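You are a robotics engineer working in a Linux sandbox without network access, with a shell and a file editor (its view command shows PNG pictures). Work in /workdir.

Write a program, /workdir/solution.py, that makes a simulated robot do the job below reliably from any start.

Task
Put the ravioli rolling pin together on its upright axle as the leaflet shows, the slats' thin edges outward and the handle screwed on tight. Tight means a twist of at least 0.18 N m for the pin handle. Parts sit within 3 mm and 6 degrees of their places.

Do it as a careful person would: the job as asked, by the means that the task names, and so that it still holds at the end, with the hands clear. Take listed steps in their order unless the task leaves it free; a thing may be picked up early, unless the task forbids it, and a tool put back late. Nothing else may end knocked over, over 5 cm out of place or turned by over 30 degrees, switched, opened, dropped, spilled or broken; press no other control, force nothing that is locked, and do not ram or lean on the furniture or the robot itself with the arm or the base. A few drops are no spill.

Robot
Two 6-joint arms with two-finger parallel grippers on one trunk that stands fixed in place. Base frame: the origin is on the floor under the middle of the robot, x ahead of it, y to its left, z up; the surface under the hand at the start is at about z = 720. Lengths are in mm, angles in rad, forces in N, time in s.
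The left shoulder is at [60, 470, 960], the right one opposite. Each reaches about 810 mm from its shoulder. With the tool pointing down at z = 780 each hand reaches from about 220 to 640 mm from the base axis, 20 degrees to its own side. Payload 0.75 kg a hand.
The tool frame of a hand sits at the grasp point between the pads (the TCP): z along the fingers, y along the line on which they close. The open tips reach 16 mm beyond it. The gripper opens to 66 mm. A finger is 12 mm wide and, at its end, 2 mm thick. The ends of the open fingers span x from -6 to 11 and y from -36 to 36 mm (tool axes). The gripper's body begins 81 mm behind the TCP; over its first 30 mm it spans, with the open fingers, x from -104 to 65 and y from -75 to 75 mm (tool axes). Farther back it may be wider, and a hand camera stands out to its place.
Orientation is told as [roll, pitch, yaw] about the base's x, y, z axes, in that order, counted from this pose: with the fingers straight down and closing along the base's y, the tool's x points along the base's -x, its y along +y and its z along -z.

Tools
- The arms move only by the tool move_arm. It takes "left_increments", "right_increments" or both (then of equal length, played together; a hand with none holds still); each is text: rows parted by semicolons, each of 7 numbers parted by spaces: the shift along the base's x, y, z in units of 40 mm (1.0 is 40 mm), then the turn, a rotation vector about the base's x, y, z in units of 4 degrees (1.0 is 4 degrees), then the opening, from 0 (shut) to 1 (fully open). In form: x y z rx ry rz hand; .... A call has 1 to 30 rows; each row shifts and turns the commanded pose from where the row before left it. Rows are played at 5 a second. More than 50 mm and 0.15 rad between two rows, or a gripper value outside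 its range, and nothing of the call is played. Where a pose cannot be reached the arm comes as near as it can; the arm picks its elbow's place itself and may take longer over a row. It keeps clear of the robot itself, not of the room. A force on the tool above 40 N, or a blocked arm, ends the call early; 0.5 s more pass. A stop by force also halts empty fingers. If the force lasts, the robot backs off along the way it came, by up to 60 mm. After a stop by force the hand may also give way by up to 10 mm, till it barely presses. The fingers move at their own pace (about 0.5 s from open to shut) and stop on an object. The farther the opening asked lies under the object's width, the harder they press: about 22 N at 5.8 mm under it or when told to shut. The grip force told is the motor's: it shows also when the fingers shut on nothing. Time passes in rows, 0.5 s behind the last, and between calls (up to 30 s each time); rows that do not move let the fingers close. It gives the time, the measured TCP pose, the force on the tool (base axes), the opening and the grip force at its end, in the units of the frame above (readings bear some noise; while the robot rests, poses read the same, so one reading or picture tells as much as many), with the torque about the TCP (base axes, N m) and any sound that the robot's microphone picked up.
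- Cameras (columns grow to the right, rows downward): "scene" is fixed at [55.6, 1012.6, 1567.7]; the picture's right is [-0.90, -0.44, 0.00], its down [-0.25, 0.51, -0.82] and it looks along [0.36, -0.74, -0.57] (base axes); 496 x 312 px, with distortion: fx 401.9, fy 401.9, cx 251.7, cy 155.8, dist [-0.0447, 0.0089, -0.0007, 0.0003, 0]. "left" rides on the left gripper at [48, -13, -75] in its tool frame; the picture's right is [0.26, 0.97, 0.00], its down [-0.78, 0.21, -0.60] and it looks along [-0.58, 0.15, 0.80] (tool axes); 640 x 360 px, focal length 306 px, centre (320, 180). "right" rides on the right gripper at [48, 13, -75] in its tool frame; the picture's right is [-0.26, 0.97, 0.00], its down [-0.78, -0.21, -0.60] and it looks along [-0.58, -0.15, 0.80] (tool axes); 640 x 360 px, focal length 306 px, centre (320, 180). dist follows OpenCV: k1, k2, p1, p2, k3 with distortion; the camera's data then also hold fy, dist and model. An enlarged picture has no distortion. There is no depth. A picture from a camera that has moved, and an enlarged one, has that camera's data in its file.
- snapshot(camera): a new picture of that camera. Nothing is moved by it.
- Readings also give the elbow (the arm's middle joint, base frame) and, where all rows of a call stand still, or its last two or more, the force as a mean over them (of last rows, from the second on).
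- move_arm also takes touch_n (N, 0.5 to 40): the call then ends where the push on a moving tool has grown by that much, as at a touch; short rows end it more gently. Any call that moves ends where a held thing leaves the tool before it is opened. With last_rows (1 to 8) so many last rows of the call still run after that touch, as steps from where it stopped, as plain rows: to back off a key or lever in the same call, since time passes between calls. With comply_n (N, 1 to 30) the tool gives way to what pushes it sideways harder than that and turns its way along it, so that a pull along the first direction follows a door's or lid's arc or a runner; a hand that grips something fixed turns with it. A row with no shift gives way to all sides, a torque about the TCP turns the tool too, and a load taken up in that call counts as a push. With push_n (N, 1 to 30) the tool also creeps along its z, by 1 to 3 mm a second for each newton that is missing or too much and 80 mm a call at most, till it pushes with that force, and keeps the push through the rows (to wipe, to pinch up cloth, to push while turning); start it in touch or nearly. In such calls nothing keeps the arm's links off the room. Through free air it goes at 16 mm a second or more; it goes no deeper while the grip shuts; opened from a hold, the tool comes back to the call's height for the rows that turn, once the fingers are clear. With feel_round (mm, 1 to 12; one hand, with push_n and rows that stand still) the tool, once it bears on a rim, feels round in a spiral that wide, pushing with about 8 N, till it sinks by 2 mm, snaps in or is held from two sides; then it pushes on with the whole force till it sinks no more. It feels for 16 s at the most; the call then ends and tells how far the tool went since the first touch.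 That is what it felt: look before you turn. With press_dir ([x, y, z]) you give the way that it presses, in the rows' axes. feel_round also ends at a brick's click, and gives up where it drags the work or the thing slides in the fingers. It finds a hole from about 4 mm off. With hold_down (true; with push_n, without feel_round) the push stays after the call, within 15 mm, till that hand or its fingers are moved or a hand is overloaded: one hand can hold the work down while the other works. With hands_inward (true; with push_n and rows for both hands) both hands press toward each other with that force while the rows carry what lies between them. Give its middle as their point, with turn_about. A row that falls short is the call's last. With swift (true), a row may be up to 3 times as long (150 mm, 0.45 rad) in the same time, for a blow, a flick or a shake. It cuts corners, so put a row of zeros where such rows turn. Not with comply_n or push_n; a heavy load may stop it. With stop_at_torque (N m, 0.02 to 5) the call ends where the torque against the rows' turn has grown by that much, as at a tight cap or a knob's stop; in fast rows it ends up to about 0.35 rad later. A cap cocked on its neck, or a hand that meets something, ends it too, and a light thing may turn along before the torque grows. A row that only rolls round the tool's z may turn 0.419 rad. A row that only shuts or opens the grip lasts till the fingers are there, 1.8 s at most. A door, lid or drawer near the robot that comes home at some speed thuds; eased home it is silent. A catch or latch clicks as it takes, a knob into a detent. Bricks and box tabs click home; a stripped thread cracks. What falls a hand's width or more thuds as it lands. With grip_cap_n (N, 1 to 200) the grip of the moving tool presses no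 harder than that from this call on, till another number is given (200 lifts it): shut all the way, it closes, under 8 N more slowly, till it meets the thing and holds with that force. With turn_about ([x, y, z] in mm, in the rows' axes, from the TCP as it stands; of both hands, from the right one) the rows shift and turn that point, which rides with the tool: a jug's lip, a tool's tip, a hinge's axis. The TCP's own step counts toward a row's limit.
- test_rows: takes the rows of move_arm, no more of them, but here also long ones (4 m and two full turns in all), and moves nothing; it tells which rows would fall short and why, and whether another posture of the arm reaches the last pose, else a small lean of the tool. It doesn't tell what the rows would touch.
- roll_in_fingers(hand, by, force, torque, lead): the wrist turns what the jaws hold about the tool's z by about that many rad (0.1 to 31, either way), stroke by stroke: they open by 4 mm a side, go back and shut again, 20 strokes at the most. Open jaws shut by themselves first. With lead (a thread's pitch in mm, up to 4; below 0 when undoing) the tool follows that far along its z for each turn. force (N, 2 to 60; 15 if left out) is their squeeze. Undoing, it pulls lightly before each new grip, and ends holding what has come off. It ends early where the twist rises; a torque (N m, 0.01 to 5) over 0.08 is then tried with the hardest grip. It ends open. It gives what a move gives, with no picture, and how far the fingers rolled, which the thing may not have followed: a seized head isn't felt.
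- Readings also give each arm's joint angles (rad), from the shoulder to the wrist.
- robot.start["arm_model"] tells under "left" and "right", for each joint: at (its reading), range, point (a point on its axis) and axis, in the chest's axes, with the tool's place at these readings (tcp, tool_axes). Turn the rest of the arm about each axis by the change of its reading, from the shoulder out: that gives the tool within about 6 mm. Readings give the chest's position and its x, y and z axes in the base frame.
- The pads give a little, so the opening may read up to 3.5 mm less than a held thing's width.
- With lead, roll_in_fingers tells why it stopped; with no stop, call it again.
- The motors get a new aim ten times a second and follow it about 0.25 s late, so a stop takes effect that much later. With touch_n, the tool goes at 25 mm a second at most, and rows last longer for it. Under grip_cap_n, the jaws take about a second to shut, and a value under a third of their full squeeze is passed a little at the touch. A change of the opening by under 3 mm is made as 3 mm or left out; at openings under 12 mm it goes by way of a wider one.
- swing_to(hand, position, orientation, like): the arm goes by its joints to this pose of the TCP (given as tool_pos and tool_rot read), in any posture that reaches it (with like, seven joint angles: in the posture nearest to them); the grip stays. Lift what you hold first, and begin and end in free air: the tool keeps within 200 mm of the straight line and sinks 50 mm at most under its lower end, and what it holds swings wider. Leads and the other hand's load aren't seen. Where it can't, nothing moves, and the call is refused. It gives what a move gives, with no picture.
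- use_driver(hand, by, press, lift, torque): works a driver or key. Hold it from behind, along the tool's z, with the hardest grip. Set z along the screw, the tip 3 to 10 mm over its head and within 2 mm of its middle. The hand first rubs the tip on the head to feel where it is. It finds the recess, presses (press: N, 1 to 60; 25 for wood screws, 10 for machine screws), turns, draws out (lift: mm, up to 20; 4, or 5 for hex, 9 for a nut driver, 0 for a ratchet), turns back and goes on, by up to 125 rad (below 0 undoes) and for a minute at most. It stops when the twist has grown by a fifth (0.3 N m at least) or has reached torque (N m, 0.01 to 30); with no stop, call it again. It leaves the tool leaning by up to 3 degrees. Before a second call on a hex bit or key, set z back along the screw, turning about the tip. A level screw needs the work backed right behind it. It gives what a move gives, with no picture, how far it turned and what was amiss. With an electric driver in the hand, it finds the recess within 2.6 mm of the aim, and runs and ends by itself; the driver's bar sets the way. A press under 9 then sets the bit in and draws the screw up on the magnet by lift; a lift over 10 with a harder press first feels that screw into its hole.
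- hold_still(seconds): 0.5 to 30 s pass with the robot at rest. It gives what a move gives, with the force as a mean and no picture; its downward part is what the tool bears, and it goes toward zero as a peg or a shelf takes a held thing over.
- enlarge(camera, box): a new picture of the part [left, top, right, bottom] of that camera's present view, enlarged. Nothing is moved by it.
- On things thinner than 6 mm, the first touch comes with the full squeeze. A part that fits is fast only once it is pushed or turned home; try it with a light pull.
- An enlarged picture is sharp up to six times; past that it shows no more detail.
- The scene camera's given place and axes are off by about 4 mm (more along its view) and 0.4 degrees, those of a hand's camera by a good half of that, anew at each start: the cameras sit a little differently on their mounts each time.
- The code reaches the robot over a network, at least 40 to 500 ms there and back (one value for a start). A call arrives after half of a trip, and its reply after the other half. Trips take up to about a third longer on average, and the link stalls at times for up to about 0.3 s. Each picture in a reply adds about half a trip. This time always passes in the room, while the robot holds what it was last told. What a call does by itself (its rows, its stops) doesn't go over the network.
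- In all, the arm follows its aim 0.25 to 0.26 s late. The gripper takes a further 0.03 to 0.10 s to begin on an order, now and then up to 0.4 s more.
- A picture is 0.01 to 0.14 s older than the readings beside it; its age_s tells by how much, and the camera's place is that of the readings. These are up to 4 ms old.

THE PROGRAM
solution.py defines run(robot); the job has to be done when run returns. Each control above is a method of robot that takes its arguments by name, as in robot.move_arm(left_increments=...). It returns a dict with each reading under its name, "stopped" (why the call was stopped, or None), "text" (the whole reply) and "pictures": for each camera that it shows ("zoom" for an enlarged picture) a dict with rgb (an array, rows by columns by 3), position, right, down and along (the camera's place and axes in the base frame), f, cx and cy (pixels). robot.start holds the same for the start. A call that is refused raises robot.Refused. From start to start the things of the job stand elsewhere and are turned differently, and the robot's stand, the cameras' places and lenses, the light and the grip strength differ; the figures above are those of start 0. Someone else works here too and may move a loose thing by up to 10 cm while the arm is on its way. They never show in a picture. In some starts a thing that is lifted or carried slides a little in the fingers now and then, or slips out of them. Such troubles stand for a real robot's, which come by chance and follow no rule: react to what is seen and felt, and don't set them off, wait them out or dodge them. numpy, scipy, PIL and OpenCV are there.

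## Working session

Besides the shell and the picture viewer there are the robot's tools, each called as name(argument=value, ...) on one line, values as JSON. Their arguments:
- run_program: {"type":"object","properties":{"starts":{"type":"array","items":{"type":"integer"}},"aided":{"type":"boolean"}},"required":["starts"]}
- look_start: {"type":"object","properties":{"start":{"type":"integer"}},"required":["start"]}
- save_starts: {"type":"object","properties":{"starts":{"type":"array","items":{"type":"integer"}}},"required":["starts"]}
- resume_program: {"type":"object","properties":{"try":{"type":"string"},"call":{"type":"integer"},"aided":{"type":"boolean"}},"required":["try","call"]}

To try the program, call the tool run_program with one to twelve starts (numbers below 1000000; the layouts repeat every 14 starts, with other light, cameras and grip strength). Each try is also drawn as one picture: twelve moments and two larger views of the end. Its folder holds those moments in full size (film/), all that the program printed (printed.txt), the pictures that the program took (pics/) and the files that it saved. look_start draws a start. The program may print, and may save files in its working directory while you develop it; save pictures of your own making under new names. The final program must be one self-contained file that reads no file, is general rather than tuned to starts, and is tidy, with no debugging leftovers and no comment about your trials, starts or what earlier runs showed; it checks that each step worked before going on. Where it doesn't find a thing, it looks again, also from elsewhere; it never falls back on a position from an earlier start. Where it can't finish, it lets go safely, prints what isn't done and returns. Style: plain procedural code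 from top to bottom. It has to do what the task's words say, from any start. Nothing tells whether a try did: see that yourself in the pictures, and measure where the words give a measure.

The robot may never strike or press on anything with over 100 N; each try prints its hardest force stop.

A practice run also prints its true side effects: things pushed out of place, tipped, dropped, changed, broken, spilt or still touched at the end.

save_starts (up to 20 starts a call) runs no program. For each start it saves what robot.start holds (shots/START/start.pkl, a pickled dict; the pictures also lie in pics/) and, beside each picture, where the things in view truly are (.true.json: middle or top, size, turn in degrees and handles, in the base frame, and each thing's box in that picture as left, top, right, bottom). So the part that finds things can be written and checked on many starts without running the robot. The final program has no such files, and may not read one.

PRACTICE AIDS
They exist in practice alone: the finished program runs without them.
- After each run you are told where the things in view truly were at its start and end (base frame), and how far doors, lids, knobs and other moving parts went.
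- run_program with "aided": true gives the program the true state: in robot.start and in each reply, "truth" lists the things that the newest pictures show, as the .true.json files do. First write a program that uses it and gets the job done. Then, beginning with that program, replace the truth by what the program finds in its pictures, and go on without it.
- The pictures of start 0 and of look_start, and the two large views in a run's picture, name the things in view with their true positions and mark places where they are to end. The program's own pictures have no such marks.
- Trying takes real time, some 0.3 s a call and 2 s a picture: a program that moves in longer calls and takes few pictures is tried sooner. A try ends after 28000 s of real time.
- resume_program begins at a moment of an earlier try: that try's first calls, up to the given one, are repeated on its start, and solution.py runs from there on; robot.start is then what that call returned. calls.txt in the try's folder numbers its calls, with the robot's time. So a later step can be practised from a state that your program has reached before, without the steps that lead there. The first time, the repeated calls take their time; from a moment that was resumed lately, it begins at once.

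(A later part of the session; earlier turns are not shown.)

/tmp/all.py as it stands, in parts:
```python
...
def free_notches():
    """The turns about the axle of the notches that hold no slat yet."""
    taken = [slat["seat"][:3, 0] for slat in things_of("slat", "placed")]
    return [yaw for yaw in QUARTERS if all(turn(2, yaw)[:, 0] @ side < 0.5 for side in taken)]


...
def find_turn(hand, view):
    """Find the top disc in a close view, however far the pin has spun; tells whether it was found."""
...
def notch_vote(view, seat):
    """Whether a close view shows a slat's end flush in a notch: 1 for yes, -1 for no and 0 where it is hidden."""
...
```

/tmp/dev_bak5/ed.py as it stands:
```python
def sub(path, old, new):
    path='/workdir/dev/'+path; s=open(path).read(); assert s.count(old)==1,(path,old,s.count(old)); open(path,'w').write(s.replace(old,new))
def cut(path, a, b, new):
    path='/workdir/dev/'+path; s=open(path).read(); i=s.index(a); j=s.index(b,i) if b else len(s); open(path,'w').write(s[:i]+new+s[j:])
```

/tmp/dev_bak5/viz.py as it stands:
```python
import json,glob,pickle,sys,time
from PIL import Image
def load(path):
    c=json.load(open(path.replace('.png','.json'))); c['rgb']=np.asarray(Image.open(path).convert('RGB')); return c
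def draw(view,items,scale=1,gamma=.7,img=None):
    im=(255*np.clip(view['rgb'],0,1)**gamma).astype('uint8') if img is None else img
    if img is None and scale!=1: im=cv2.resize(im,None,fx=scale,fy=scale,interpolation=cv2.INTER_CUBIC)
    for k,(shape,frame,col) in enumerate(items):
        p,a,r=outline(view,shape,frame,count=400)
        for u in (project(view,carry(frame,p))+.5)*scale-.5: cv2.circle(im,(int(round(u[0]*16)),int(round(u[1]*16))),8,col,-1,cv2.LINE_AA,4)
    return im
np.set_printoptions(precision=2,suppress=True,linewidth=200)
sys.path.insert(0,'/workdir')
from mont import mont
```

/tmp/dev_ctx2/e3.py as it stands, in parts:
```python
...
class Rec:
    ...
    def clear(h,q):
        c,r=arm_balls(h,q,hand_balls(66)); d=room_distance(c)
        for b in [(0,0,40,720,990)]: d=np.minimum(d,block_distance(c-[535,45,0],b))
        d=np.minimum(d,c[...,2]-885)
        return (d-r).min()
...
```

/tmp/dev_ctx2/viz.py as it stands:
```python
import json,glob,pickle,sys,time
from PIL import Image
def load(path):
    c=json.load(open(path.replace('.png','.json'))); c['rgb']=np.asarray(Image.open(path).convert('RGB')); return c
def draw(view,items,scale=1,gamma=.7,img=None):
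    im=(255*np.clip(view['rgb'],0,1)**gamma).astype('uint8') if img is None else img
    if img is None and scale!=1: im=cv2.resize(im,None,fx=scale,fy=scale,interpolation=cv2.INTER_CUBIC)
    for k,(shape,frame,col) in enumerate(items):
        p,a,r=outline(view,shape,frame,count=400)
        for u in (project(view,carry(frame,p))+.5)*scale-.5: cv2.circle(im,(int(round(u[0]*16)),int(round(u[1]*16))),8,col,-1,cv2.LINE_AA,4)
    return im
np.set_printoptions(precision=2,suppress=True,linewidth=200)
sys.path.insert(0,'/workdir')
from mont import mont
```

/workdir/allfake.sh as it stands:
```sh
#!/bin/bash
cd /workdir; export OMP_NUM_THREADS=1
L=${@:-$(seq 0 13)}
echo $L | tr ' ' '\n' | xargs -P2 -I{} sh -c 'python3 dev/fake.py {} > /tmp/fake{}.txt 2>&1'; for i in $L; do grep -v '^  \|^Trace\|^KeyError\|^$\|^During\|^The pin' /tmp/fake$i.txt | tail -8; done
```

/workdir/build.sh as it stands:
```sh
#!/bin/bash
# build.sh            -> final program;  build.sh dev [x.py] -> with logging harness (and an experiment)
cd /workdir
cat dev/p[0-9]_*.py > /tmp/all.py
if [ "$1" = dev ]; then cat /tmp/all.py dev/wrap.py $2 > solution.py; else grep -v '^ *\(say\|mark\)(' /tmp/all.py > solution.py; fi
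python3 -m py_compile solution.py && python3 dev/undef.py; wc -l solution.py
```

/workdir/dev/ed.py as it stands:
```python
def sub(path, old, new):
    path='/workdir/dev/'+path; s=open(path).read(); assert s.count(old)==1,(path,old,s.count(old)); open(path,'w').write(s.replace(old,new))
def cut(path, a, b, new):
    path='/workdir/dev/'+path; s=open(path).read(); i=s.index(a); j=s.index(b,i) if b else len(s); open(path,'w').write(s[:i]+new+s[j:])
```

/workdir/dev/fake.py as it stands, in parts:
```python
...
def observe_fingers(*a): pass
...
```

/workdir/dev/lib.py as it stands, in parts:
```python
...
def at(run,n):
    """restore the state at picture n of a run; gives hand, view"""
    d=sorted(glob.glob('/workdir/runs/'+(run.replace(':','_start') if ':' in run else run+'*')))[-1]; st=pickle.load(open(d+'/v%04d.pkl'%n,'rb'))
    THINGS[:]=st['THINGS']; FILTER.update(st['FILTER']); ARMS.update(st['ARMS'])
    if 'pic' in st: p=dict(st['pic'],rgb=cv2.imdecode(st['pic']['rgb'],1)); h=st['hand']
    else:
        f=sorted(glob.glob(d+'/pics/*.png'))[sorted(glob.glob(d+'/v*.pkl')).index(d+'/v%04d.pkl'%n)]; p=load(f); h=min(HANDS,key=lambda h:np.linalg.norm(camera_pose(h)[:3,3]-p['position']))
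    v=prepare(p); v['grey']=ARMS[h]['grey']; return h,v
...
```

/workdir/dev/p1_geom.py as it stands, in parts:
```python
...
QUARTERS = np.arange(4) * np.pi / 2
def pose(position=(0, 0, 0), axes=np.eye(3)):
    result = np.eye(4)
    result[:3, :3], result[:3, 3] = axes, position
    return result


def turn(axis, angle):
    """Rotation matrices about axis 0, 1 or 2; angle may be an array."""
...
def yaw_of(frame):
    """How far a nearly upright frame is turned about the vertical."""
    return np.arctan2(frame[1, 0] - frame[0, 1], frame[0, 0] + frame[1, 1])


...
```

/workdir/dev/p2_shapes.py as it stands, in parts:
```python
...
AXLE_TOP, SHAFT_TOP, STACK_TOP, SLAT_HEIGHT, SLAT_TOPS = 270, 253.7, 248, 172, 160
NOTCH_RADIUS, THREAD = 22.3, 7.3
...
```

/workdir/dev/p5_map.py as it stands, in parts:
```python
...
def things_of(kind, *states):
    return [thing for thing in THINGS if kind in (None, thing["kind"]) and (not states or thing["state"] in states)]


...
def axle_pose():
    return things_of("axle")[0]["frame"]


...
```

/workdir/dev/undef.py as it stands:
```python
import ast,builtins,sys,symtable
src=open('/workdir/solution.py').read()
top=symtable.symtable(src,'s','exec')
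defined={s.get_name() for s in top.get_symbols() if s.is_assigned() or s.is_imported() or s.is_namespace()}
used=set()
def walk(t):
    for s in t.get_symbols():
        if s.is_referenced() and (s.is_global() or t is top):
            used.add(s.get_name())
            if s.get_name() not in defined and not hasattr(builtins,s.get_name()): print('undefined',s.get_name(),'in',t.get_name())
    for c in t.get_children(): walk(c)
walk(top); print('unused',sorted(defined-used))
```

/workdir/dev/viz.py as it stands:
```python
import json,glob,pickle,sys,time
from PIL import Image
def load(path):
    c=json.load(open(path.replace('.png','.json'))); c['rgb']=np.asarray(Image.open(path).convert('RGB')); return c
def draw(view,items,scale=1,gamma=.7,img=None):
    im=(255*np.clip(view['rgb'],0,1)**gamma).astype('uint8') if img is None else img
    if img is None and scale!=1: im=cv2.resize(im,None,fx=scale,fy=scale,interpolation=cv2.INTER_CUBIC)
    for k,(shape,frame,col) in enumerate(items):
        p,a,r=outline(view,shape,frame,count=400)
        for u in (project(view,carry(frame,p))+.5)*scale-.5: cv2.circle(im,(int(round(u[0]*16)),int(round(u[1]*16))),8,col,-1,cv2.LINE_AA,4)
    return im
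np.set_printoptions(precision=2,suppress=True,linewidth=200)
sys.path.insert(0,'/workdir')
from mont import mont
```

```bash
cd /workdir && cat dev/p9_run.py dev/fake.py dev/wrap.py dev/lib.py
```

```text
# ---------------------------------------------------------------- the job

PARTS = [("disc", 100), ("sleeve", 124), ("disc", 148), ("sleeve", 172), ("disc", 196), ("sleeve", 220), ("disc", 244),
         *4 * [("slat", SLAT_HEIGHT)], ("collar", 252), ("handle", 296)]


def parts_left():
    return PARTS[len(things_of(None, "placed")):]


def get_ready(robot):
    """Find the arms' errors and all things; gives the yaw at which the axle stands.

    Each arm first maps the table alone: till then it can't tell the other arm's finds apart.
    """
    clear_map()
    for hand in reversed(HANDS):
        THINGS.clear()
        view = take_picture(robot, hand)
        observe_fingers(hand, view)
        discover(hand, view)
        park(robot, other_hand(hand))
        for _, place, heading in [entry for entry in SURVEY if entry[0] == hand][:2]:
            look_over(robot, hand, place, heading, 400)
    survey(robot, 6)
    say(missing_kinds(), against_truth())
    if not things_of("axle") or not things_of("holder"):
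        raise Trouble("the axle or the slat holder is not to be found")
    for hand, heading in (("right", 0.7), ("left", -0.5)):
        park(robot, other_hand(hand))
        go_to_see(robot, hand, carry(axle_pose(), [0, 0, 230]), 150, heading, 0.8)
        look(robot, hand)
        if not all(look_closely(robot, hand, carry(axle_pose(), [0, 0, 230]), 45, things_of("axle"))):
            raise Trouble("the cameras don't agree on the axle")
    HOLDER_HOME[:] += holder_moved()
    say("home", np.degrees(yaw_of(axle_pose())), against_truth())
    mark("surveyed")
    return yaw_of(axle_pose())


def get_clear(robot, hand):
    """Bring a hand into free air: lift what it carries, or else open it and draw it back."""
    if load_of(hand):
        set_fingers(robot, hand, 0)
        glide(robot, hand, shifted(tool_pose(hand), (lift_for(load_of(hand)) - 15) * UP))
    elif clearance(hand, true_joints(hand)) < 15:
        relax(robot, hand)
        set_fingers(robot, hand, min(ARMS[hand]["gap"] + 16, OPEN))
        back_off(robot, hand)


def fit_part(robot, home):
    """Fetch the next part, put it in its place and see that it is there."""
    if not load_of("left") and parts_left()[0][0] in ("slat", "collar"):
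        face_pin(robot, home)
    kind, height = parts_left()[0]
    thing = fetch(robot, kind, height)
    try:
        {"slat": slide_in, "handle": stand_on_stud}.get(kind, thread_on)(robot, thing, height)
    except Trouble:
        if thing["state"] == "held" or "seat" not in thing:
            raise
        get_clear(robot, "left")
    if thing["state"] == "lost" or thing["missed"]:
        search_axle(robot, thing)
    say(against_truth())
    mark("part%d" % len(things_of(None, "placed")))


def persist(robot, step, *arguments):
    """Do a step. After a trouble, get the hands clear and begin it anew, every other time with a new grip."""
    for attempt in range(9):
        try:
            for hand in HANDS * (attempt > 0):
                get_clear(robot, hand)
                if load_of(hand) and (hand == "right" or attempt % 2 == 0):
                    put_down(robot, hand, load_of(hand))
            return step(robot, *arguments)
        except Trouble as trouble:
            last = trouble
            for hand in HANDS:
                doubt_arm(hand)
    raise last


def withdraw(robot):
    """Leave both hands empty and clear of everything."""
    for hand in HANDS:
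        if load_of(hand):
            put_down(robot, hand, load_of(hand))
        get_clear(robot, hand)
    for hand in HANDS:
        park(robot, hand)


def run(robot):
    set_up_arms(robot.start)
    try:
        home = persist(robot, get_ready)
        while parts_left():
            persist(robot, fit_part, home)
        print("The pin is together; its handle is tight at %.2f N m." % persist(robot, screw_on, home))
    except Trouble as trouble:
        left_over = [kind for kind, _ in parts_left()] + ["tightening the handle"]
        print("Not done: %s, because %s." % (", ".join(left_over), trouble))
    try:
        persist(robot, withdraw)
    except Trouble as trouble:
        print("The hands are not clear: %s." % trouble)
# offline stand-in: perfect perception and a kinematic arm, to check the flow and the planning
import sys,json,pickle,time,traceback,glob as _g
for _f in sorted(_g.glob('/workdir/dev/p[0-9]_*.py')): exec(compile(open(_f).read(),_f,'exec'))
np.set_printoptions(precision=1,suppress=True,linewidth=200)
S=int(sys.argv[1]); VERB=len(sys.argv)>2
KIND={'notched disc':'disc','spacer sleeve':'sleeve','long slat':'slat','end collar':'collar','pin handle':'handle','pin axle':'axle','slat holder':'holder'}
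T={}
for c in ['scene','left','right']:
    for t in json.load(open(f'/workdir/shots/{S}/pics/000_{c}.true.json'))['things']: T[(t['name'],tuple(t['centre']))]=t
if S==7: T[('slat holder',())]=dict(name='slat holder',centre=[*np.mean([t['centre'][:2] for t in T.values() if t['name']=='long slat'],axis=0),747],yaw=159-270,tilt=0)
def say(*a):
    if VERB or a[0] in('TROUBLE','TROUBLE at the axle','room','dragged'): print('[%d %.0f]'%(R.n,R.t),*a)
    if a[0]=='TROUBLE':
        pickle.dump(dict(THINGS=THINGS,FILTER=FILTER,ARMS=ARMS),open('/tmp/trouble%d.pkl'%S,'wb')); R.troubles=getattr(R,'troubles',0)+1
        if R.troubles>2: raise KeyError('enough')
    if a[0] in('direct','seat'): R.notes.append('%s%.1f'%(a[1][:3] if a[0]=='direct' else '/',a[2] if a[0]=='direct' else a[1]))
    if a[0]=='lowest' and (len(a)<3 or a[1]>a[2]+.1): R.notes.append('d%d'%(a[1]-(a[2] if len(a)>2 else 0)))
def _tinit(s,*a): Exception.__init__(s,*a); say('TROUBLE',*a)
Trouble.__init__=_tinit
def mark(n): pass
def against_truth(): return ''
class Fake:
    class Refused(Exception): pass
    def __init__(s):
        s.start=pickle.load(open(f'/workdir/shots/{S}/start.pkl','rb')); s.last=dict(s.start); s.n=0; s.t=0; s.notes=[]; s.cmd={}; s.pics=0; s.strokes=0
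    def go(s,hand,q):
        j=s.j.get(hand,ARMS[hand]['joints']); d,u=leads(hand,q-leads(hand,q).mean(0))-ARMS[hand]['learnt']; s.j[hand]=np.clip(j,q-u,q-d); s.cmd[hand]=q
    j={}
    def reply(s,hand):
        t=forward(hand,s.j[hand])[0]; s.n+=1
        s.last.update({hand+'_tool_pos':t[:3,3],hand+'_tool_rot':Rotation.from_matrix(t[:3,:3]@TOOL_DOWN).as_euler('xyz'),hand+'_joint angles':np.insert(s.j[hand],2,0),'stopped':None})
        return dict(s.last)
    def swing_to(s,hand,position,like,orientation):
        s.go(hand,np.delete(like,2)); s.t+=2; return s.reply(hand)
    def move_arm(s,**k):
        (key,rows),=k.items(); hand=key.split('_')[0]; rows=np.array([r.split() for r in rows.split(';')],float); assert len(rows)<=30
        for r in rows:
            assert np.linalg.norm(r[:3])<1.25 and np.radians(4*np.linalg.norm(r[3:6]))<.15,r
            t=forward(hand,s.cmd[hand])[0]; t=pose(t[:3,3]+40*r[:3],Rotation.from_rotvec(np.radians(4*r[3:6])).as_matrix()@t[:3,:3])
            s.go(hand,nearest_posture(hand,t,s.cmd[hand]))
        gap=rows[-1,6]*OPEN; p=carry(forward(hand,s.j[hand])[0],PAD)
        if gap==0:
            if load_of(hand): gap=WIDTHS[load_of(hand)['kind']]-1.3
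            else:
                q=carry(inverse(axle_pose()),p)
                near=[t for t in things_of(None,'loose','stored')+things_of('handle') if min(block_distance(carry(inverse(t['frame']),p),b) for b in BLOCKS[t['kind']])<5]
                gap=WIDTHS[near[0]['kind']]-1.3 if near else (56.7 if q[2]<110 else 6.6) if np.hypot(*q[:2])<8 else 0
                if near and near[0]['state']=='placed':
                    s.strokes+=1; s.last['left_ft_torque']=[0,0,.6*(s.strokes>24)]
        s.last[hand+'_finger_gap']=gap; s.t+=.2*len(rows)+1
        return s.reply(hand)
def take_picture(robot,hand,point=None,radius=0): robot.pics+=1; robot.t+=.55; return True
def observe(hand,view,thing,least=0):
    thing['missed']=0; return True
def observe_fingers(*a): pass
def find_facing(view,slat):
    y=np.radians([t['yaw'] for t in T.values() if t['name']=='long slat'][0]); slat['frame']=pose(slat['frame'][:3,3],turn(2,y)); slat['facing']=True
def discover(hand,view):
    if THINGS or hand=='right': return
    for t in T.values():
        k=KIND.get(t['name']); c=np.array(t['centre'],float)
        if not k: continue
        if k in('axle','holder'): c[2]=720
        f=pose(c,turn(2,np.radians(t['yaw']))@(turn(1,np.radians(91.5)) if t['tilt']>45 else np.eye(3)))
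        put(dict(kind=k,state='fixed' if k in('axle','holder') else 'stored' if k=='slat' else 'loose',facing=k!='slat'),f,doubts(1,.01))
    if missing_kinds(): print('layout lacks',missing_kinds())
    for k in missing_kinds():
        if k=='slat':
            for x,y in HOLDER_SOCKETS:
                f=things_of('holder')[0]['frame']@pose([x,y,84])
                if min(np.linalg.norm(f[:3,3]-o['frame'][:3,3]) for o in things_of('slat'))>9: put(dict(kind=k,state='stored',facing=False),f,doubts(1,.01))
        while len(things_of(k))<WANTED[k]: put(dict(kind=k,state='loose'),pose([300+60*len(things_of(k)),-380,720+HALF_LENGTHS[k]]),doubts(1,.01))
R=Fake(); t0=time.process_time()
if 'HOOK' in globals(): HOOK()
try: run(R)
except Exception: traceback.print_exc()
print('start',S,'calls',R.n,'pics',R.pics,'sim',round(R.t),'cpu',round(time.process_time()-t0),' '.join(R.notes))


# ---------------------------------------------------------------- development harness
import pickle, time, sys, traceback
np.set_printoptions(precision=1, suppress=True, linewidth=200)
KIND={'notched disc':'disc','spacer sleeve':'sleeve','long slat':'slat','end collar':'collar','pin handle':'handle','pin axle':'axle','slat holder':'holder'}
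class Rec:
    def __init__(s,robot): s.r=robot; s.start=robot.start; s.Refused=robot.Refused; s.log=[]; s.n=0; s.t=0; s.truth=[]
    def __getattr__(s,n):
        def f(**k):
            s.n+=1
            try: r=getattr(s.r,n)(**k)
            except s.Refused as e:
                say('REFUSED',n,str(e)[:150]); raise
            s.t=r.get('t',s.t); s.truth=r.get('truth') or s.truth; s.last=r
            if r.get('stopped'): say('STOPPED',n,r['stopped'])
            if 't' in r:
                extra=[l for l in r['text'].split('\n') if l.strip() and l.split(':')[0] not in r]
                if extra: say('TEXT',n,' | '.join(extra)[:300])
            ex=[key+' '+str(r[key])[:60] for key in r if not key.startswith(('left_','right_','chest')) and key not in('stopped','taken','truth','t','stops so far','text','pictures') and 'times; it' not in key and 'joints allow' not in key]
            if ex: say('NOTE',n,ex)
            s.log.append((s.n,n,k,{a:b for a,b in r.items() if a not in('pictures','text')}))
            return r
        return f
REC=[None]; LINES=[]; VIEWS=[]
def say(*a):
    LINES.append('[%d %.0fs] '%(REC[0].n,REC[0].t)+' '.join('%.2f'%x if isinstance(x,float) else str(x) for x in a))
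def state(): return dict(THINGS=THINGS,FILTER=FILTER,ARMS=ARMS,start=REC[0].start,n=REC[0].n)
def mark(name):
    say('MARK',name); pickle.dump(state(),open('state_%s.pkl'%name,'wb'))
def restore(path):
    d=pickle.load(open(path,'rb')); THINGS[:]=d['THINGS']; FILTER.update(d['FILTER']); ARMS.update(d['ARMS']); REC[0].start=d['start']; REC[0].n=d['n']
    for t in things_of(None,'placed'):
        if 'seat' not in t:
            f=inverse(axle_pose())@t['frame']; t['seat']=pose([0,0,4*round(f[2,3]/4)],np.round(f[:3,:3]) if t['kind']=='disc' else f[:3,:3])
def against_truth():
    o=[]
    for t in REC[0].truth:
        k=KIND.get(t['name']); c=np.array(t['centre'],float)
        if k is None or not things_of(k): continue
        if k in('axle','holder'): c[2]=720
        e=min((thing_pose(x)[:3,3]-c for x in things_of(k)),key=np.linalg.norm); o.append('%s%s'%(k[:3],e.round().astype(int).tolist()))
    return ' '.join(o).replace(', ',',')
_take_picture=take_picture
def take_picture(robot,hand,point=None,radius=0):
    v=_take_picture(robot,hand,point,radius); flush_view()
    pic=dict(list(REC[0].last['pictures'].values())[0]); pic['rgb']=cv2.imencode('.jpg',np.ascontiguousarray(pic['rgb']),[1,96,cv2.IMWRITE_JPEG_SAMPLING_FACTOR,cv2.IMWRITE_JPEG_SAMPLING_FACTOR_444])[1]
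    st=dict(state(),start=None,pic=pic,hand=hand)
    VIEWS.append((REC[0].n,hand,v,pickle.dumps(st))); return v
def flush_view():
    while VIEWS:
        n,hand,v,st=VIEWS.pop()
        im=(255*np.clip(v['rgb'],0,1)**.7).astype('uint8')
        for shape,frame,col in v.get('drawn',[]):
            p=outline(v,shape,frame,v.get('blockers',()),count=300)[0]
            for u in project(v,carry(frame,p)): cv2.circle(im,(int(round(u[0]*16)),int(round(u[1]*16))),6,col,-1,cv2.LINE_AA,4)
        cv2.putText(im,'%d %s'%(n,hand),(5,18),0,.6,(255,255,0),1)
        cv2.imwrite('v%04d.jpg'%n,im[...,::-1]); open('v%04d.pkl'%n,'wb').write(st)
_observe=observe; _fit_shape=fit_shape; LASTFIT=[None]
def fit_shape(*a,**k):
    LASTFIT[0]=_fit_shape(*a,**k); return LASTFIT[0]
def observe(hand,view,thing,*a,**k):
    g=seen_from(hand,thing)[0]; r=_observe(hand,view,thing,*a,**k); f=LASTFIT[0]
    if r is not None:
        view.setdefault('drawn',[]).append((SHAPES[thing['kind']],seen_from(hand,thing)[0],(0,255,0) if r else (255,0,0)))
        d=offset(g,f['frame'])
        if view['f']>320 or not r or thing['hand']: say('  obs',hand[0],thing['kind'],thing['state'],r,'share',float(f['share']),f['count'],d[:3],np.degrees(d[3:]))
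    return r
_settle=settle
def settle(robot,hand,goal,within,point,upward=1.):
    n=REC[0].n; d=distance_to(hand,goal,point,upward); _settle(robot,hand,goal,within,point,upward); say('  settle',d,'->',distance_to(hand,goal,point,upward),'in',REC[0].n-n)
def _tinit(s,*a): Exception.__init__(s,*a); say('TROUBLE',*a)
Trouble.__init__=_tinit
_run=run
def run(robot):
    robot=REC[0]=Rec(robot); t0=time.process_time()
    try: (dev_run if 'dev_run' in globals() else _run)(robot)
    except Exception: say(traceback.format_exc())
    flush_view(); say('cpu',time.process_time()-t0)
    pickle.dump(robot.log,open('log.pkl','wb')); open('say.txt','w').write('\n'.join(LINES)+'\n'); print(*LINES[-3:],sep='\n')
import glob as _g
for _f in sorted(_g.glob('/workdir/dev/p[0-9]_*.py'))+['/workdir/dev/viz.py']: exec(compile(open(_f).read(),_f,'exec'))
def say(*a): print(*a)
def mark(n): pass
def at(run,n):
    """restore the state at picture n of a run; gives hand, view"""
    d=sorted(glob.glob('/workdir/runs/'+(run.replace(':','_start') if ':' in run else run+'*')))[-1]; st=pickle.load(open(d+'/v%04d.pkl'%n,'rb'))
    THINGS[:]=st['THINGS']; FILTER.update(st['FILTER']); ARMS.update(st['ARMS'])
    if 'pic' in st: p=dict(st['pic'],rgb=cv2.imdecode(st['pic']['rgb'],1)); h=st['hand']
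    else:
        f=sorted(glob.glob(d+'/pics/*.png'))[sorted(glob.glob(d+'/v*.pkl')).index(d+'/v%04d.pkl'%n)]; p=load(f); h=min(HANDS,key=lambda h:np.linalg.norm(camera_pose(h)[:3,3]-p['position']))
    v=prepare(p); v['grey']=ARMS[h]['grey']; return h,v
def fit_params(make,p0,sd,items,rounds=(10,6,4,3,3),show=True):
    """items: (view, frame, spread, blockers)"""
    from scipy.spatial import cKDTree
    p=np.array(p0,float); frames=[it[1] for it in items]; n=len(p)
    for reach in rounds:
        sh=make(p); shs=[make(p+.05*e) for e in np.eye(n)]
        H=np.zeros((n+6*len(items),)*2); g=np.zeros(len(H)); H[:n,:n]=np.diag(1/np.square(sd)); g[:n]=(p0-p)/np.square(sd); rms=[]
        for k,(v,f0,sp,bl) in enumerate(items):
            f=frames[k]; P,A,R=outline(v,sh,f,bl,600); u,N=edge_normals(v,f,P,A)
            pl,stg=edge_candidates(dict(v,grey=-1),u,N,R,reach); sup=stg/(1+(pl/(.5*reach))**2); j=sup.argmax(1); m=pl[np.arange(len(j)),j]; w=sup.max(1)/(1+(m/(.35*reach))**2)
            J=np.zeros((len(P),len(H))); J[:,n+6*k:n+6*k+6]=np.einsum('ni,nij->nj',N,pixel_slopes(v,f,P))
            e0=sh['edges']; d=e0[:,1]-e0[:,0]; t=np.clip(np.einsum('nej,ej->ne',P[:,None]-e0[:,0],d)/(d*d).sum(1),0,1)
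            i=np.linalg.norm(P[:,None]-e0[:,0]-t[...,None]*d,axis=2).argmin(1); t=t[np.arange(len(i)),i][:,None]
            for a,s2 in enumerate(shs):
                e=s2['edges']
                if len(e)==len(e0): J[:,a]=np.einsum('ij,ij->i',project(v,carry(f,e[i,0]*(1-t)+e[i,1]*t))-u,N)/.05
            w=w*.3; H+=J.T@(w[:,None]*J); g+=J.T@(w*m); s=slice(n+6*k,n+6*k+6); H[s,s]+=np.linalg.inv(sp); g[s]+=np.linalg.solve(sp,offset(f,f0)); rms.append(np.median(abs(m)))
        x=np.linalg.solve(H,g); p=p+x[:n]; frames=[nudge(f,x[n+6*k:n+6*k+6]) for k,f in enumerate(frames)]
    print(p,'\n sd',np.sqrt(np.diag(np.linalg.inv(H))[:n]),'\n',np.array(rms))
    if show: mont([draw(it[0],[(make(p),f,(0,255,0))],gamma=.55) for it,f in zip(items,frames)],'pics/m.png',2,640)
    return p,frames
def item(run,n,pick,extra=.3):
    h,v=at(run,n); t=pick(); g,S=seen_from(h,t); return v,g,S@FILTER['cov']@S.T+doubts(extra,.002),blockers_for(h,t)
```

```bash
cd /workdir && python3 - <<'E'
exec(open('/workdir/dev/ed.py').read())
sub('fake.py',"def observe_fingers(*a): pass\n","def observe_fingers(*a): pass\ndef notch_vote(view,seat): return 1 if any(np.linalg.norm((t['seat']-seat)[:3,3])<3 for t in things_of('slat','placed')) else -1\n")
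E
cat dev/t29.py; time ./allfake.sh
```

```text
exec(open('/workdir/dev/lib.py').read())
import sys
import re
np.set_printoptions(precision=2,suppress=True,linewidth=200)
def say(*a): pass
def best_turn(hand,view):
    disc=top_part(); guess,spread,_=expected(hand,disc); fits=[]
    blockers=blockers_for(hand)[:4]+[(SHAPES['axle'],inverse(camera_pose(hand))@axle_pose())]
    for a in np.radians(np.arange(-30,46,15)):
        spin=pose(axes=turn(2,a*np.sign(disc['seat'][2,2])))
        fit=fit_shape(view,SHAPES['disc'],guess@spin,adjoint(inverse(spin))@spread@adjoint(inverse(spin)).T+doubts(0,[0,0,.08]),blockers)
        fits.append((fit['share'] if fit else 0, a+offset(guess@spin,fit['frame'])[5]*np.sign(disc['seat'][2,2]) if fit else 0))
    return sorted(fits,reverse=True)
for d in sorted(glob.glob('runs/028_start*')+glob.glob('runs/027_start*'))[int(sys.argv[1]) if len(sys.argv)>1 else 0::2]:
    L=open(d+'/say.txt').read().split('\n'); ns=[]
    for i,l in enumerate(L):
        if 'gap stud' in l:
            for m in L[i+1:i+4]:
                if 'obs l disc placed' in m: ns.append(int(re.match(r'\[(\d+)',m).group(1))); break
    for n in sorted(set(ns)):
        h,v=at(d[5:].replace('_start',':'),n)
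        f=best_turn(h,v); pin_moved(.05,f[0][1]); r=observe(h,v,top_part())
        g=top_part()['frame']@inverse(top_part()['seat']); o=[]
        taken=free_notches()
        for yaw in np.arange(4)*np.pi/2:
            fr=g@pose(axes=turn(2,yaw))@pose([NOTCH_RADIUS,0,172]); guess=inverse(camera_pose(h))@fr
            bl=blockers_for(h)[:4]+[(SHAPES[t['kind']],inverse(camera_pose(h))@thing_pose(t)) for t in THINGS if t['kind']!='slat']
            fit=fit_shape(v,SHAPES['slat'],guess,doubts([.6,.6,.3],[.002,.002,.04]),bl)
            top=carry(guess,[(x,y,75.8) for x in (-3,-1,1,3) for y in (-.6,.6)]); face=carry(guess,[(x,y,76) for x in (-3,0,3) for y in (-9,9)])
            rel=np.median(sample(v['level'],project(v,top)))/np.median(sample(v['level'],project(v,face)))
            o.append('%s %s %.2f'%('-' if any(abs(yaw-t)<.1 for t in taken) else 'S', '%.2f/%d'%(fit['share'],fit['count']) if fit else None,rel))
        print(d[5:],n,r,' '.join('%.2f@%d'%(s,np.degrees(a)) for s,a in f[:6:2]),'|',' | '.join(o),flush=True)
[255 571] room 0.43856779969295273 0.44013594352799945 [-31.8  20.7   0. ]
[308 686] room 0.43856779969295273 0.44013594352799945 [-31.8  20.7   0. ]
[364 808] room 0.43856779969295273 0.44013594352799945 [-31.8  20.7   0. ]
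[422 933] room 0.43856779969295273 0.44013594352799945 [-31.8  20.7   0. ]
start 0 calls 595 pics 165 sim 1440 cpu 43 dis2.1 /1.8 d58 sle3.2 /2.2 dis0.5 dis3.0 /2.0 d10 sle3.3 /2.2 dis0.6 dis2.9 /2.2 sle2.9 /2.2 dis0.0 dis3.4 /2.2 sla2.8 /1.9 d128 sla2.9 /1.9 d128 sla2.9 /1.9 d128 sla2.9 /1.9 d128 col0.7 /1.5 han3.4 /2.2
[156 360] room 0.23320410020585491 0.6 [-31.6  21.2   0. ]
[171 394] dragged [-31.6  21.2   0. ] [-31.6  21.2  -0. ] 0 
start 1 calls 581 pics 162 sim 1413 cpu 38 dis2.8 /1.8 d58 sle3.2 /2.2 dis3.0 /2.0 d10 sle3.3 /2.2 dis0.9 dis3.4 /2.2 sle1.6 /2.2 dis0.9 dis3.4 /2.2 sla2.8 /1.9 d128 sla2.9 /1.9 d128 sla2.9 /1.9 d128 sla2.9 /1.9 d128 col3.2 /2.1 han3.4 /2.2
layout lacks ['slat']
start 2 calls 521 pics 151 sim 1287 cpu 28 dis2.8 /1.8 d58 sle3.2 /2.2 dis2.3 /1.5 sle3.3 /2.2 dis1.0 /2.2 sle2.5 /1.6 dis0.0 dis3.4 /2.2 sla2.9 /1.9 d128 sla2.9 /1.9 d128 sla2.9 /1.9 d128 sla2.9 /1.9 d128 col3.2 /2.1 han3.4 /2.2
[254 569] room 0.0 0.6 [-33.   18.9   0. ]
[274 614] dragged [-33.   18.9   0. ] [-33.   18.9  -0. ] 0 
start 3 calls 609 pics 169 sim 1472 cpu 40 dis2.8 /1.8 d58 sle3.2 /2.2 dis0.3 dis3.1 /2.0 d10 sle3.3 /2.2 dis0.0 dis3.4 /2.2 sle3.4 /2.2 dis0.0 dis3.4 /2.2 sla2.4 /1.9 d128 sla2.1 /1.7 d128 sla1.7 /1.7 d128 sla2.9 /1.9 d128 col3.2 /2.1 han3.4 /2.2
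start 4 calls 564 pics 158 sim 1374 cpu 36 dis2.8 /1.8 d58 sle3.2 /2.1 dis2.4 /2.0 d10 sle3.3 /2.2 dis0.0 dis3.4 /2.2 sle3.4 /2.2 dis0.0 dis3.4 /2.2 sla2.8 /1.9 d125 sla2.9 /1.9 d128 sla2.9 /1.9 d128 sla2.9 /1.9 d128 col3.2 /2.1 han3.3 /2.2
[235 528] room 0.20898292280010278 0.6 [-30.7  22.4   0. ]
[253 569] dragged [-30.7  22.4   0. ] [-30.7  22.4  -0. ] 0 
start 5 calls 612 pics 169 sim 1477 cpu 40 dis2.7 /1.8 d58 sle3.2 /2.2 dis2.7 /1.9 d12 sle3.3 /2.2 dis0.7 dis3.4 /2.2 sle3.4 /2.2 dis0.7 dis3.3 /2.2 sla2.8 /1.9 d128 sla2.9 /1.9 d128 sla2.9 /1.9 d128 sla2.9 /1.9 d128 col3.2 /2.1 han0.5 han3.4 /2.2
[193 437] room 0.5391692370158063 0.5391692370158063 [0. 0. 0.]
[239 535] room 0.0 0.6 [-30.1  23.1   0. ]
[258 578] dragged [-30.1  23.1   0. ] [-30.1  23.1  -0. ] 0 
start 6 calls 589 pics 162 sim 1428 cpu 36 dis2.8 /1.8 d58 sle3.2 /2.2 dis2.5 /1.8 d25 sle3.3 /2.2 dis0.0 dis3.4 /2.2 sle3.4 /2.2 dis0.0 dis3.4 /2.1 sla2.8 /1.9 d125 sla2.9 /1.9 d128 sla2.9 /1.9 d128 sla2.9 /1.9 d128 col1.0 /1.5 han3.4 /2.2
[228 515] room 0.0 0.6 [-35.3  14.    0. ]
[245 553] dragged [-35.3  14.    0. ] [-35.3  14.   -0. ] 0 
start 7 calls 574 pics 162 sim 1399 cpu 41 dis2.8 /1.8 d58 sle3.2 /2.2 dis3.0 /2.0 d10 sle3.3 /2.2 dis0.0 dis3.4 /2.2 sle3.4 /2.2 dis0.0 dis3.4 /2.2 sla1.9 /1.8 d128 sla2.3 /1.9 d128 sla1.6 /1.8 d128 sla0.5 /1.9 d128 col3.2 /2.1 han3.4 /2.2
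[287 638] room 0.3733769612064064 0.6 [-32.1  20.3   0. ]
[305 679] dragged [-32.1  20.3   0. ] [-32.1  20.3  -0. ] 0 
start 8 calls 629 pics 176 sim 1513 cpu 40 dis0.2 dis2.8 /1.8 d58 sle3.2 /2.2 dis0.4 dis3.0 /2.0 d10 sle3.3 /2.2 dis0.0 dis3.3 /2.2 sle3.4 /2.2 dis0.0 dis3.4 /2.2 sla2.8 /1.9 d125 sla2.9 /1.9 d128 sla2.9 /1.9 d128 sla2.9 /1.9 d128 col1.3 /1.5 han3.4 /2.2
[251 563] room 0.0 0.6 [ 0.   0.  21.7]
[268 605] dragged [ 0.   0.  21.7] [ 0.  -0.  21.7] 0 
start 9 calls 614 pics 169 sim 1485 cpu 38 dis2.8 /1.8 d58 sle3.2 /2.2 dis0.0 dis3.0 /1.9 d12 sle3.3 /2.2 dis0.0 dis3.4 /2.2 sle3.4 /2.2 dis0.0 dis3.4 /2.2 sla2.8 /1.9 d128 sla2.4 /1.7 d128 sla2.9 /1.9 d128 sla2.4 /1.7 d128 col3.2 /2.1 han3.4 /2.2
[230 519] room 0.0 0.6 [-32.6  19.6   0. ]
[246 555] dragged [-32.6  19.6   0. ] [-32.6  19.6  -0. ] 0 
start 10 calls 570 pics 162 sim 1391 cpu 35 dis2.8 /1.8 d58 sle3.2 /2.2 dis3.0 /2.0 d8 sle3.3 /2.2 dis0.0 dis3.4 /2.2 sle3.4 /2.2 dis0.0 dis3.4 /2.2 sla2.8 /1.9 d128 sla2.9 /1.9 d128 sla2.9 /1.9 d128 sla2.9 /1.9 d128 col1.4 /1.5 han3.4 /2.2
[150 347] room 0.4157251262710959 0.5506684789572347 [-33.4  18.    0. ]
[165 382] dragged [-33.4  18.    0. ] [-33.5  18.   -0. ] 0 
start 11 calls 553 pics 162 sim 1358 cpu 33 dis2.8 /1.8 d58 sle3.2 /2.2 dis1.8 /2.0 d10 sle3.3 /2.2 dis0.0 dis3.4 /2.2 sle1.0 /2.2 dis0.0 dis3.4 /2.2 sla2.9 /1.9 d128 sla2.9 /1.9 d128 sla2.9 /1.9 d128 sla2.9 /1.9 d128 col3.2 /2.1 han1.9 /2.2
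[155 358] room 0.0 0.6 [-32.3  19.9   0. ]
[170 392] dragged [-32.3  19.9   0. ] [-32.4  19.9  -0. ] 0 
start 12 calls 589 pics 162 sim 1429 cpu 34 dis2.8 /1.8 d58 sle3.2 /2.2 dis1.8 /2.0 d10 sle3.3 /2.2 dis0.0 dis3.4 /2.2 sle1.1 /1.6 dis0.0 dis3.3 /2.2 sla2.8 /1.9 d125 sla2.9 /1.9 d128 sla2.9 /1.9 d128 sla2.9 /1.9 d128 col3.2 /2.1 han3.4 /2.2
start 13 calls 555 pics 158 sim 1356 cpu 33 dis2.8 /1.8 d58 sle3.2 /2.1 dis2.8 /2.0 d8 sle3.3 /2.2 dis0.0 dis3.4 /2.2 sle3.4 /2.2 dis0.0 dis3.4 /2.2 sla2.8 /1.9 d125 sla2.9 /1.9 d128 sla2.9 /1.9 d128 sla2.9 /1.9 d128 col3.2 /2.1 han2.5 /1.6
real	4m31.895s
user	8m30.455s
sys	0m10.231s
```

```bash
cd /workdir && cat > dev/t32.py <<'E'
exec(open('/workdir/dev/lib.py').read())
import sys,re
np.set_printoptions(precision=2,suppress=True,linewidth=200)
OUT=[]
def say(*a): OUT.append(' '.join('%.2f'%x if isinstance(x,float) else str(x) for x in a))
for d in sorted(glob.glob('runs/028_start*'))[int(sys.argv[1])::2]:
    L=open(d+'/say.txt').read().split('\n'); ns=[]
    for i,l in enumerate(L):
        if 'gap stud' in l:
            for m in L[i+1:i+4]:
                if 'obs l disc placed' in m: ns.append(int(re.match(r'\[(\d+)',m).group(1))); break
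    for n in sorted(set(ns)):
        h,v=at(d[5:].replace('_start',':'),n); OUT.clear()
        y0=yaw_of(axle_pose()); r=find_turn(h,v)
        notches=[pose(axes=turn(2,yaw))@pose([NOTCH_RADIUS,0,SLAT_HEIGHT]) for yaw in QUARTERS]
        votes=[notch_vote(v,s) for s in notches]; want=[-1 if yaw in free_notches() else 1 for yaw in QUARTERS]
        print(d[5:],n,'f%d'%v['f'],r,'%.0f'%np.degrees(yaw_of(axle_pose())-y0),votes,'' if votes==want else 'MAP %s %s'%(want,OUT),flush=True)
E
export OMP_NUM_THREADS=1; (python3 dev/t32.py 0 > /tmp/a0.txt 2>&1 & python3 dev/t32.py 1 > /tmp/a1.txt 2>&1; wait); cat /tmp/a0.txt /tmp/a1.txt
```

```text
028_start14 474 f729 True 1 [-1, -1, 1, -1] 
028_start14 569 f688 True -3 [-1, 1, 0, -1] MAP [-1, 1, 1, -1] ['  notch 0.32 0.50', '  notch 0.91 0.99', '  notch None 1.13', '  notch 0.53 0.50']
028_start14 656 f711 True -6 [1, 1, 1, -1] 
028_start14 723 f701 True -1 [1, 1, 1, 1] 
028_start17 505 f734 True -1 [-1, -1, 1, -1] 
028_start17 587 f714 True -2 [-1, 1, 0, -1] MAP [-1, 1, 1, -1] ['  notch 0.24 0.51', '  notch 0.82 1.00', '  notch None 1.12', '  notch 0.46 0.51']
028_start17 661 f706 True -4 [1, 1, 1, -1] 
028_start17 729 f705 True -3 [1, 1, 1, 1] 
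028_start20 508 f744 True 0 [-1, -1, 1, -1] 
028_start20 591 f704 True -3 [-1, 1, 0, -1] MAP [-1, 1, 1, -1] ['  notch 0.34 0.48', '  notch 0.94 0.99', '  notch None 1.52', '  notch 0.56 0.48']
028_start20 669 f701 True -0 [1, 0, 1, -1] MAP [1, 1, 1, -1] ['  notch 0.95 0.99', '  notch None 0.78', '  notch 0.89 1.01', '  notch 0.30 0.48']
028_start20 749 f696 True -4 [1, 1, 1, 1] 
028_start22 645 f706 True -7 [-1, -1, 1, 1] 
028_start22 730 f719 True -2 [-1, 1, 1, 1] 
028_start22 817 f714 True -2 [1, 1, 1, 1] 
028_start22 846 f692 True -8 [1, 1, 1, 1] 
028_start24 456 f699 True -3 [-1, -1, 1, -1] 
028_start24 553 f701 True -2 [-1, 1, 0, -1] MAP [-1, 1, 1, -1] ['  notch 0.29 0.47', '  notch 0.83 0.99', '  notch None 1.46', '  notch 0.34 0.43']
028_start24 631 f697 True -34 [1, 1, 1, -1] 
028_start26 605 f711 True -0 [-1, -1, 1, -1] 
028_start26 689 f691 True -4 [-1, 1, 0, -1] MAP [-1, 1, 1, -1] ['  notch 0.30 0.51', '  notch 0.93 0.99', '  notch None 1.33', '  notch 0.59 0.52']
028_start26 789 f729 True -1 [1, 1, 1, -1] 
028_start26 870 f686 True -5 [1, 1, 1, 1] 
028_start15 454 f701 True 2 [-1, -1, 1, 0] MAP [-1, -1, 1, -1] ['  notch 0.39 0.50', '  notch 0.31 0.56', '  notch 0.89 1.00', '  notch None 1.17']
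028_start15 551 f699 True -3 [-1, 1, 0, -1] MAP [-1, 1, 1, -1] ['  notch 0.31 0.54', '  notch 0.94 1.00', '  notch None 1.11', '  notch 0.58 0.55']
028_start15 625 f705 True -1 [1, 0, 1, -1] MAP [1, 1, 1, -1] ['  notch 0.85 0.99', '  notch None 1.21', '  notch 0.76 1.00', '  notch 0.28 0.54']
028_start15 708 f691 True -10 [1, 1, 1, 1] 
028_start19 475 f709 True -5 [-1, -1, 1, 0] MAP [-1, -1, 1, -1] ['  notch 0.35 0.49', '  notch 0.40 0.54', '  notch 0.90 1.00', '  notch None 1.14']
028_start19 593 f705 True -7 [-1, 1, 1, -1] 
028_start19 673 f710 True -1 [1, 1, 1, -1] 
028_start19 758 f696 True -3 [1, 1, 1, 1] 
028_start21 627 f704 True 2 [-1, 1, 1, 1] 
028_start21 656 f725 True 0 [-1, 1, 1, 1] 
028_start21 759 f696 True -3 [1, 1, 1, 1] 
028_start21 782 f717 True -7 [1, 1, 1, 1] 
028_start23 528 f733 True 1 [-1, -1, 1, 0] MAP [-1, -1, 1, -1] ['  notch 0.45 0.43', '  notch 0.32 0.48', '  notch 0.95 0.99', '  notch None 1.21']
028_start23 1108 f719 True -3 [1, 1, 1, 1] MAP [1, 1, 1, -1] ['  notch 0.84 0.99', '  notch 0.98 0.98', '  notch 0.92 1.20', '  notch 0.91 0.99']
028_start23 1136 f709 True -6 [1, 1, 1, 1] MAP [1, 1, 1, -1] ['  notch 0.85 0.99', '  notch 0.84 0.97', '  notch 0.88 1.00', '  notch 0.88 1.00']
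028_start25 499 f705 True 5 [-1, -1, 1, -1] 
028_start25 582 f710 True -6 [-1, 1, 1, -1] 
028_start25 691 f709 True -1 [1, 1, 1, -1] 
028_start25 776 f715 True -4 [1, 1, 1, 1] 
028_start27 486 f696 True -9 [-1, -1, 1, 0] MAP [-1, -1, 1, -1] ['  notch 0.37 0.52', '  notch 0.33 0.55', '  notch 0.91 1.00', '  notch None 1.11']
028_start27 565 f696 True -0 [-1, 1, 1, -1] 
028_start27 652 f679 True 0 [1, 1, 1, -1] 
028_start27 761 f679 True -4 [1, 1, 1, 1] 
```

```bash
cd /workdir && ./build.sh dev && cp solution.py dev/hist/sol_029.py
```

```text
undefined dev_run in run
unused ['finger_shape', 'restore', 'sys']
2329 solution.py
```

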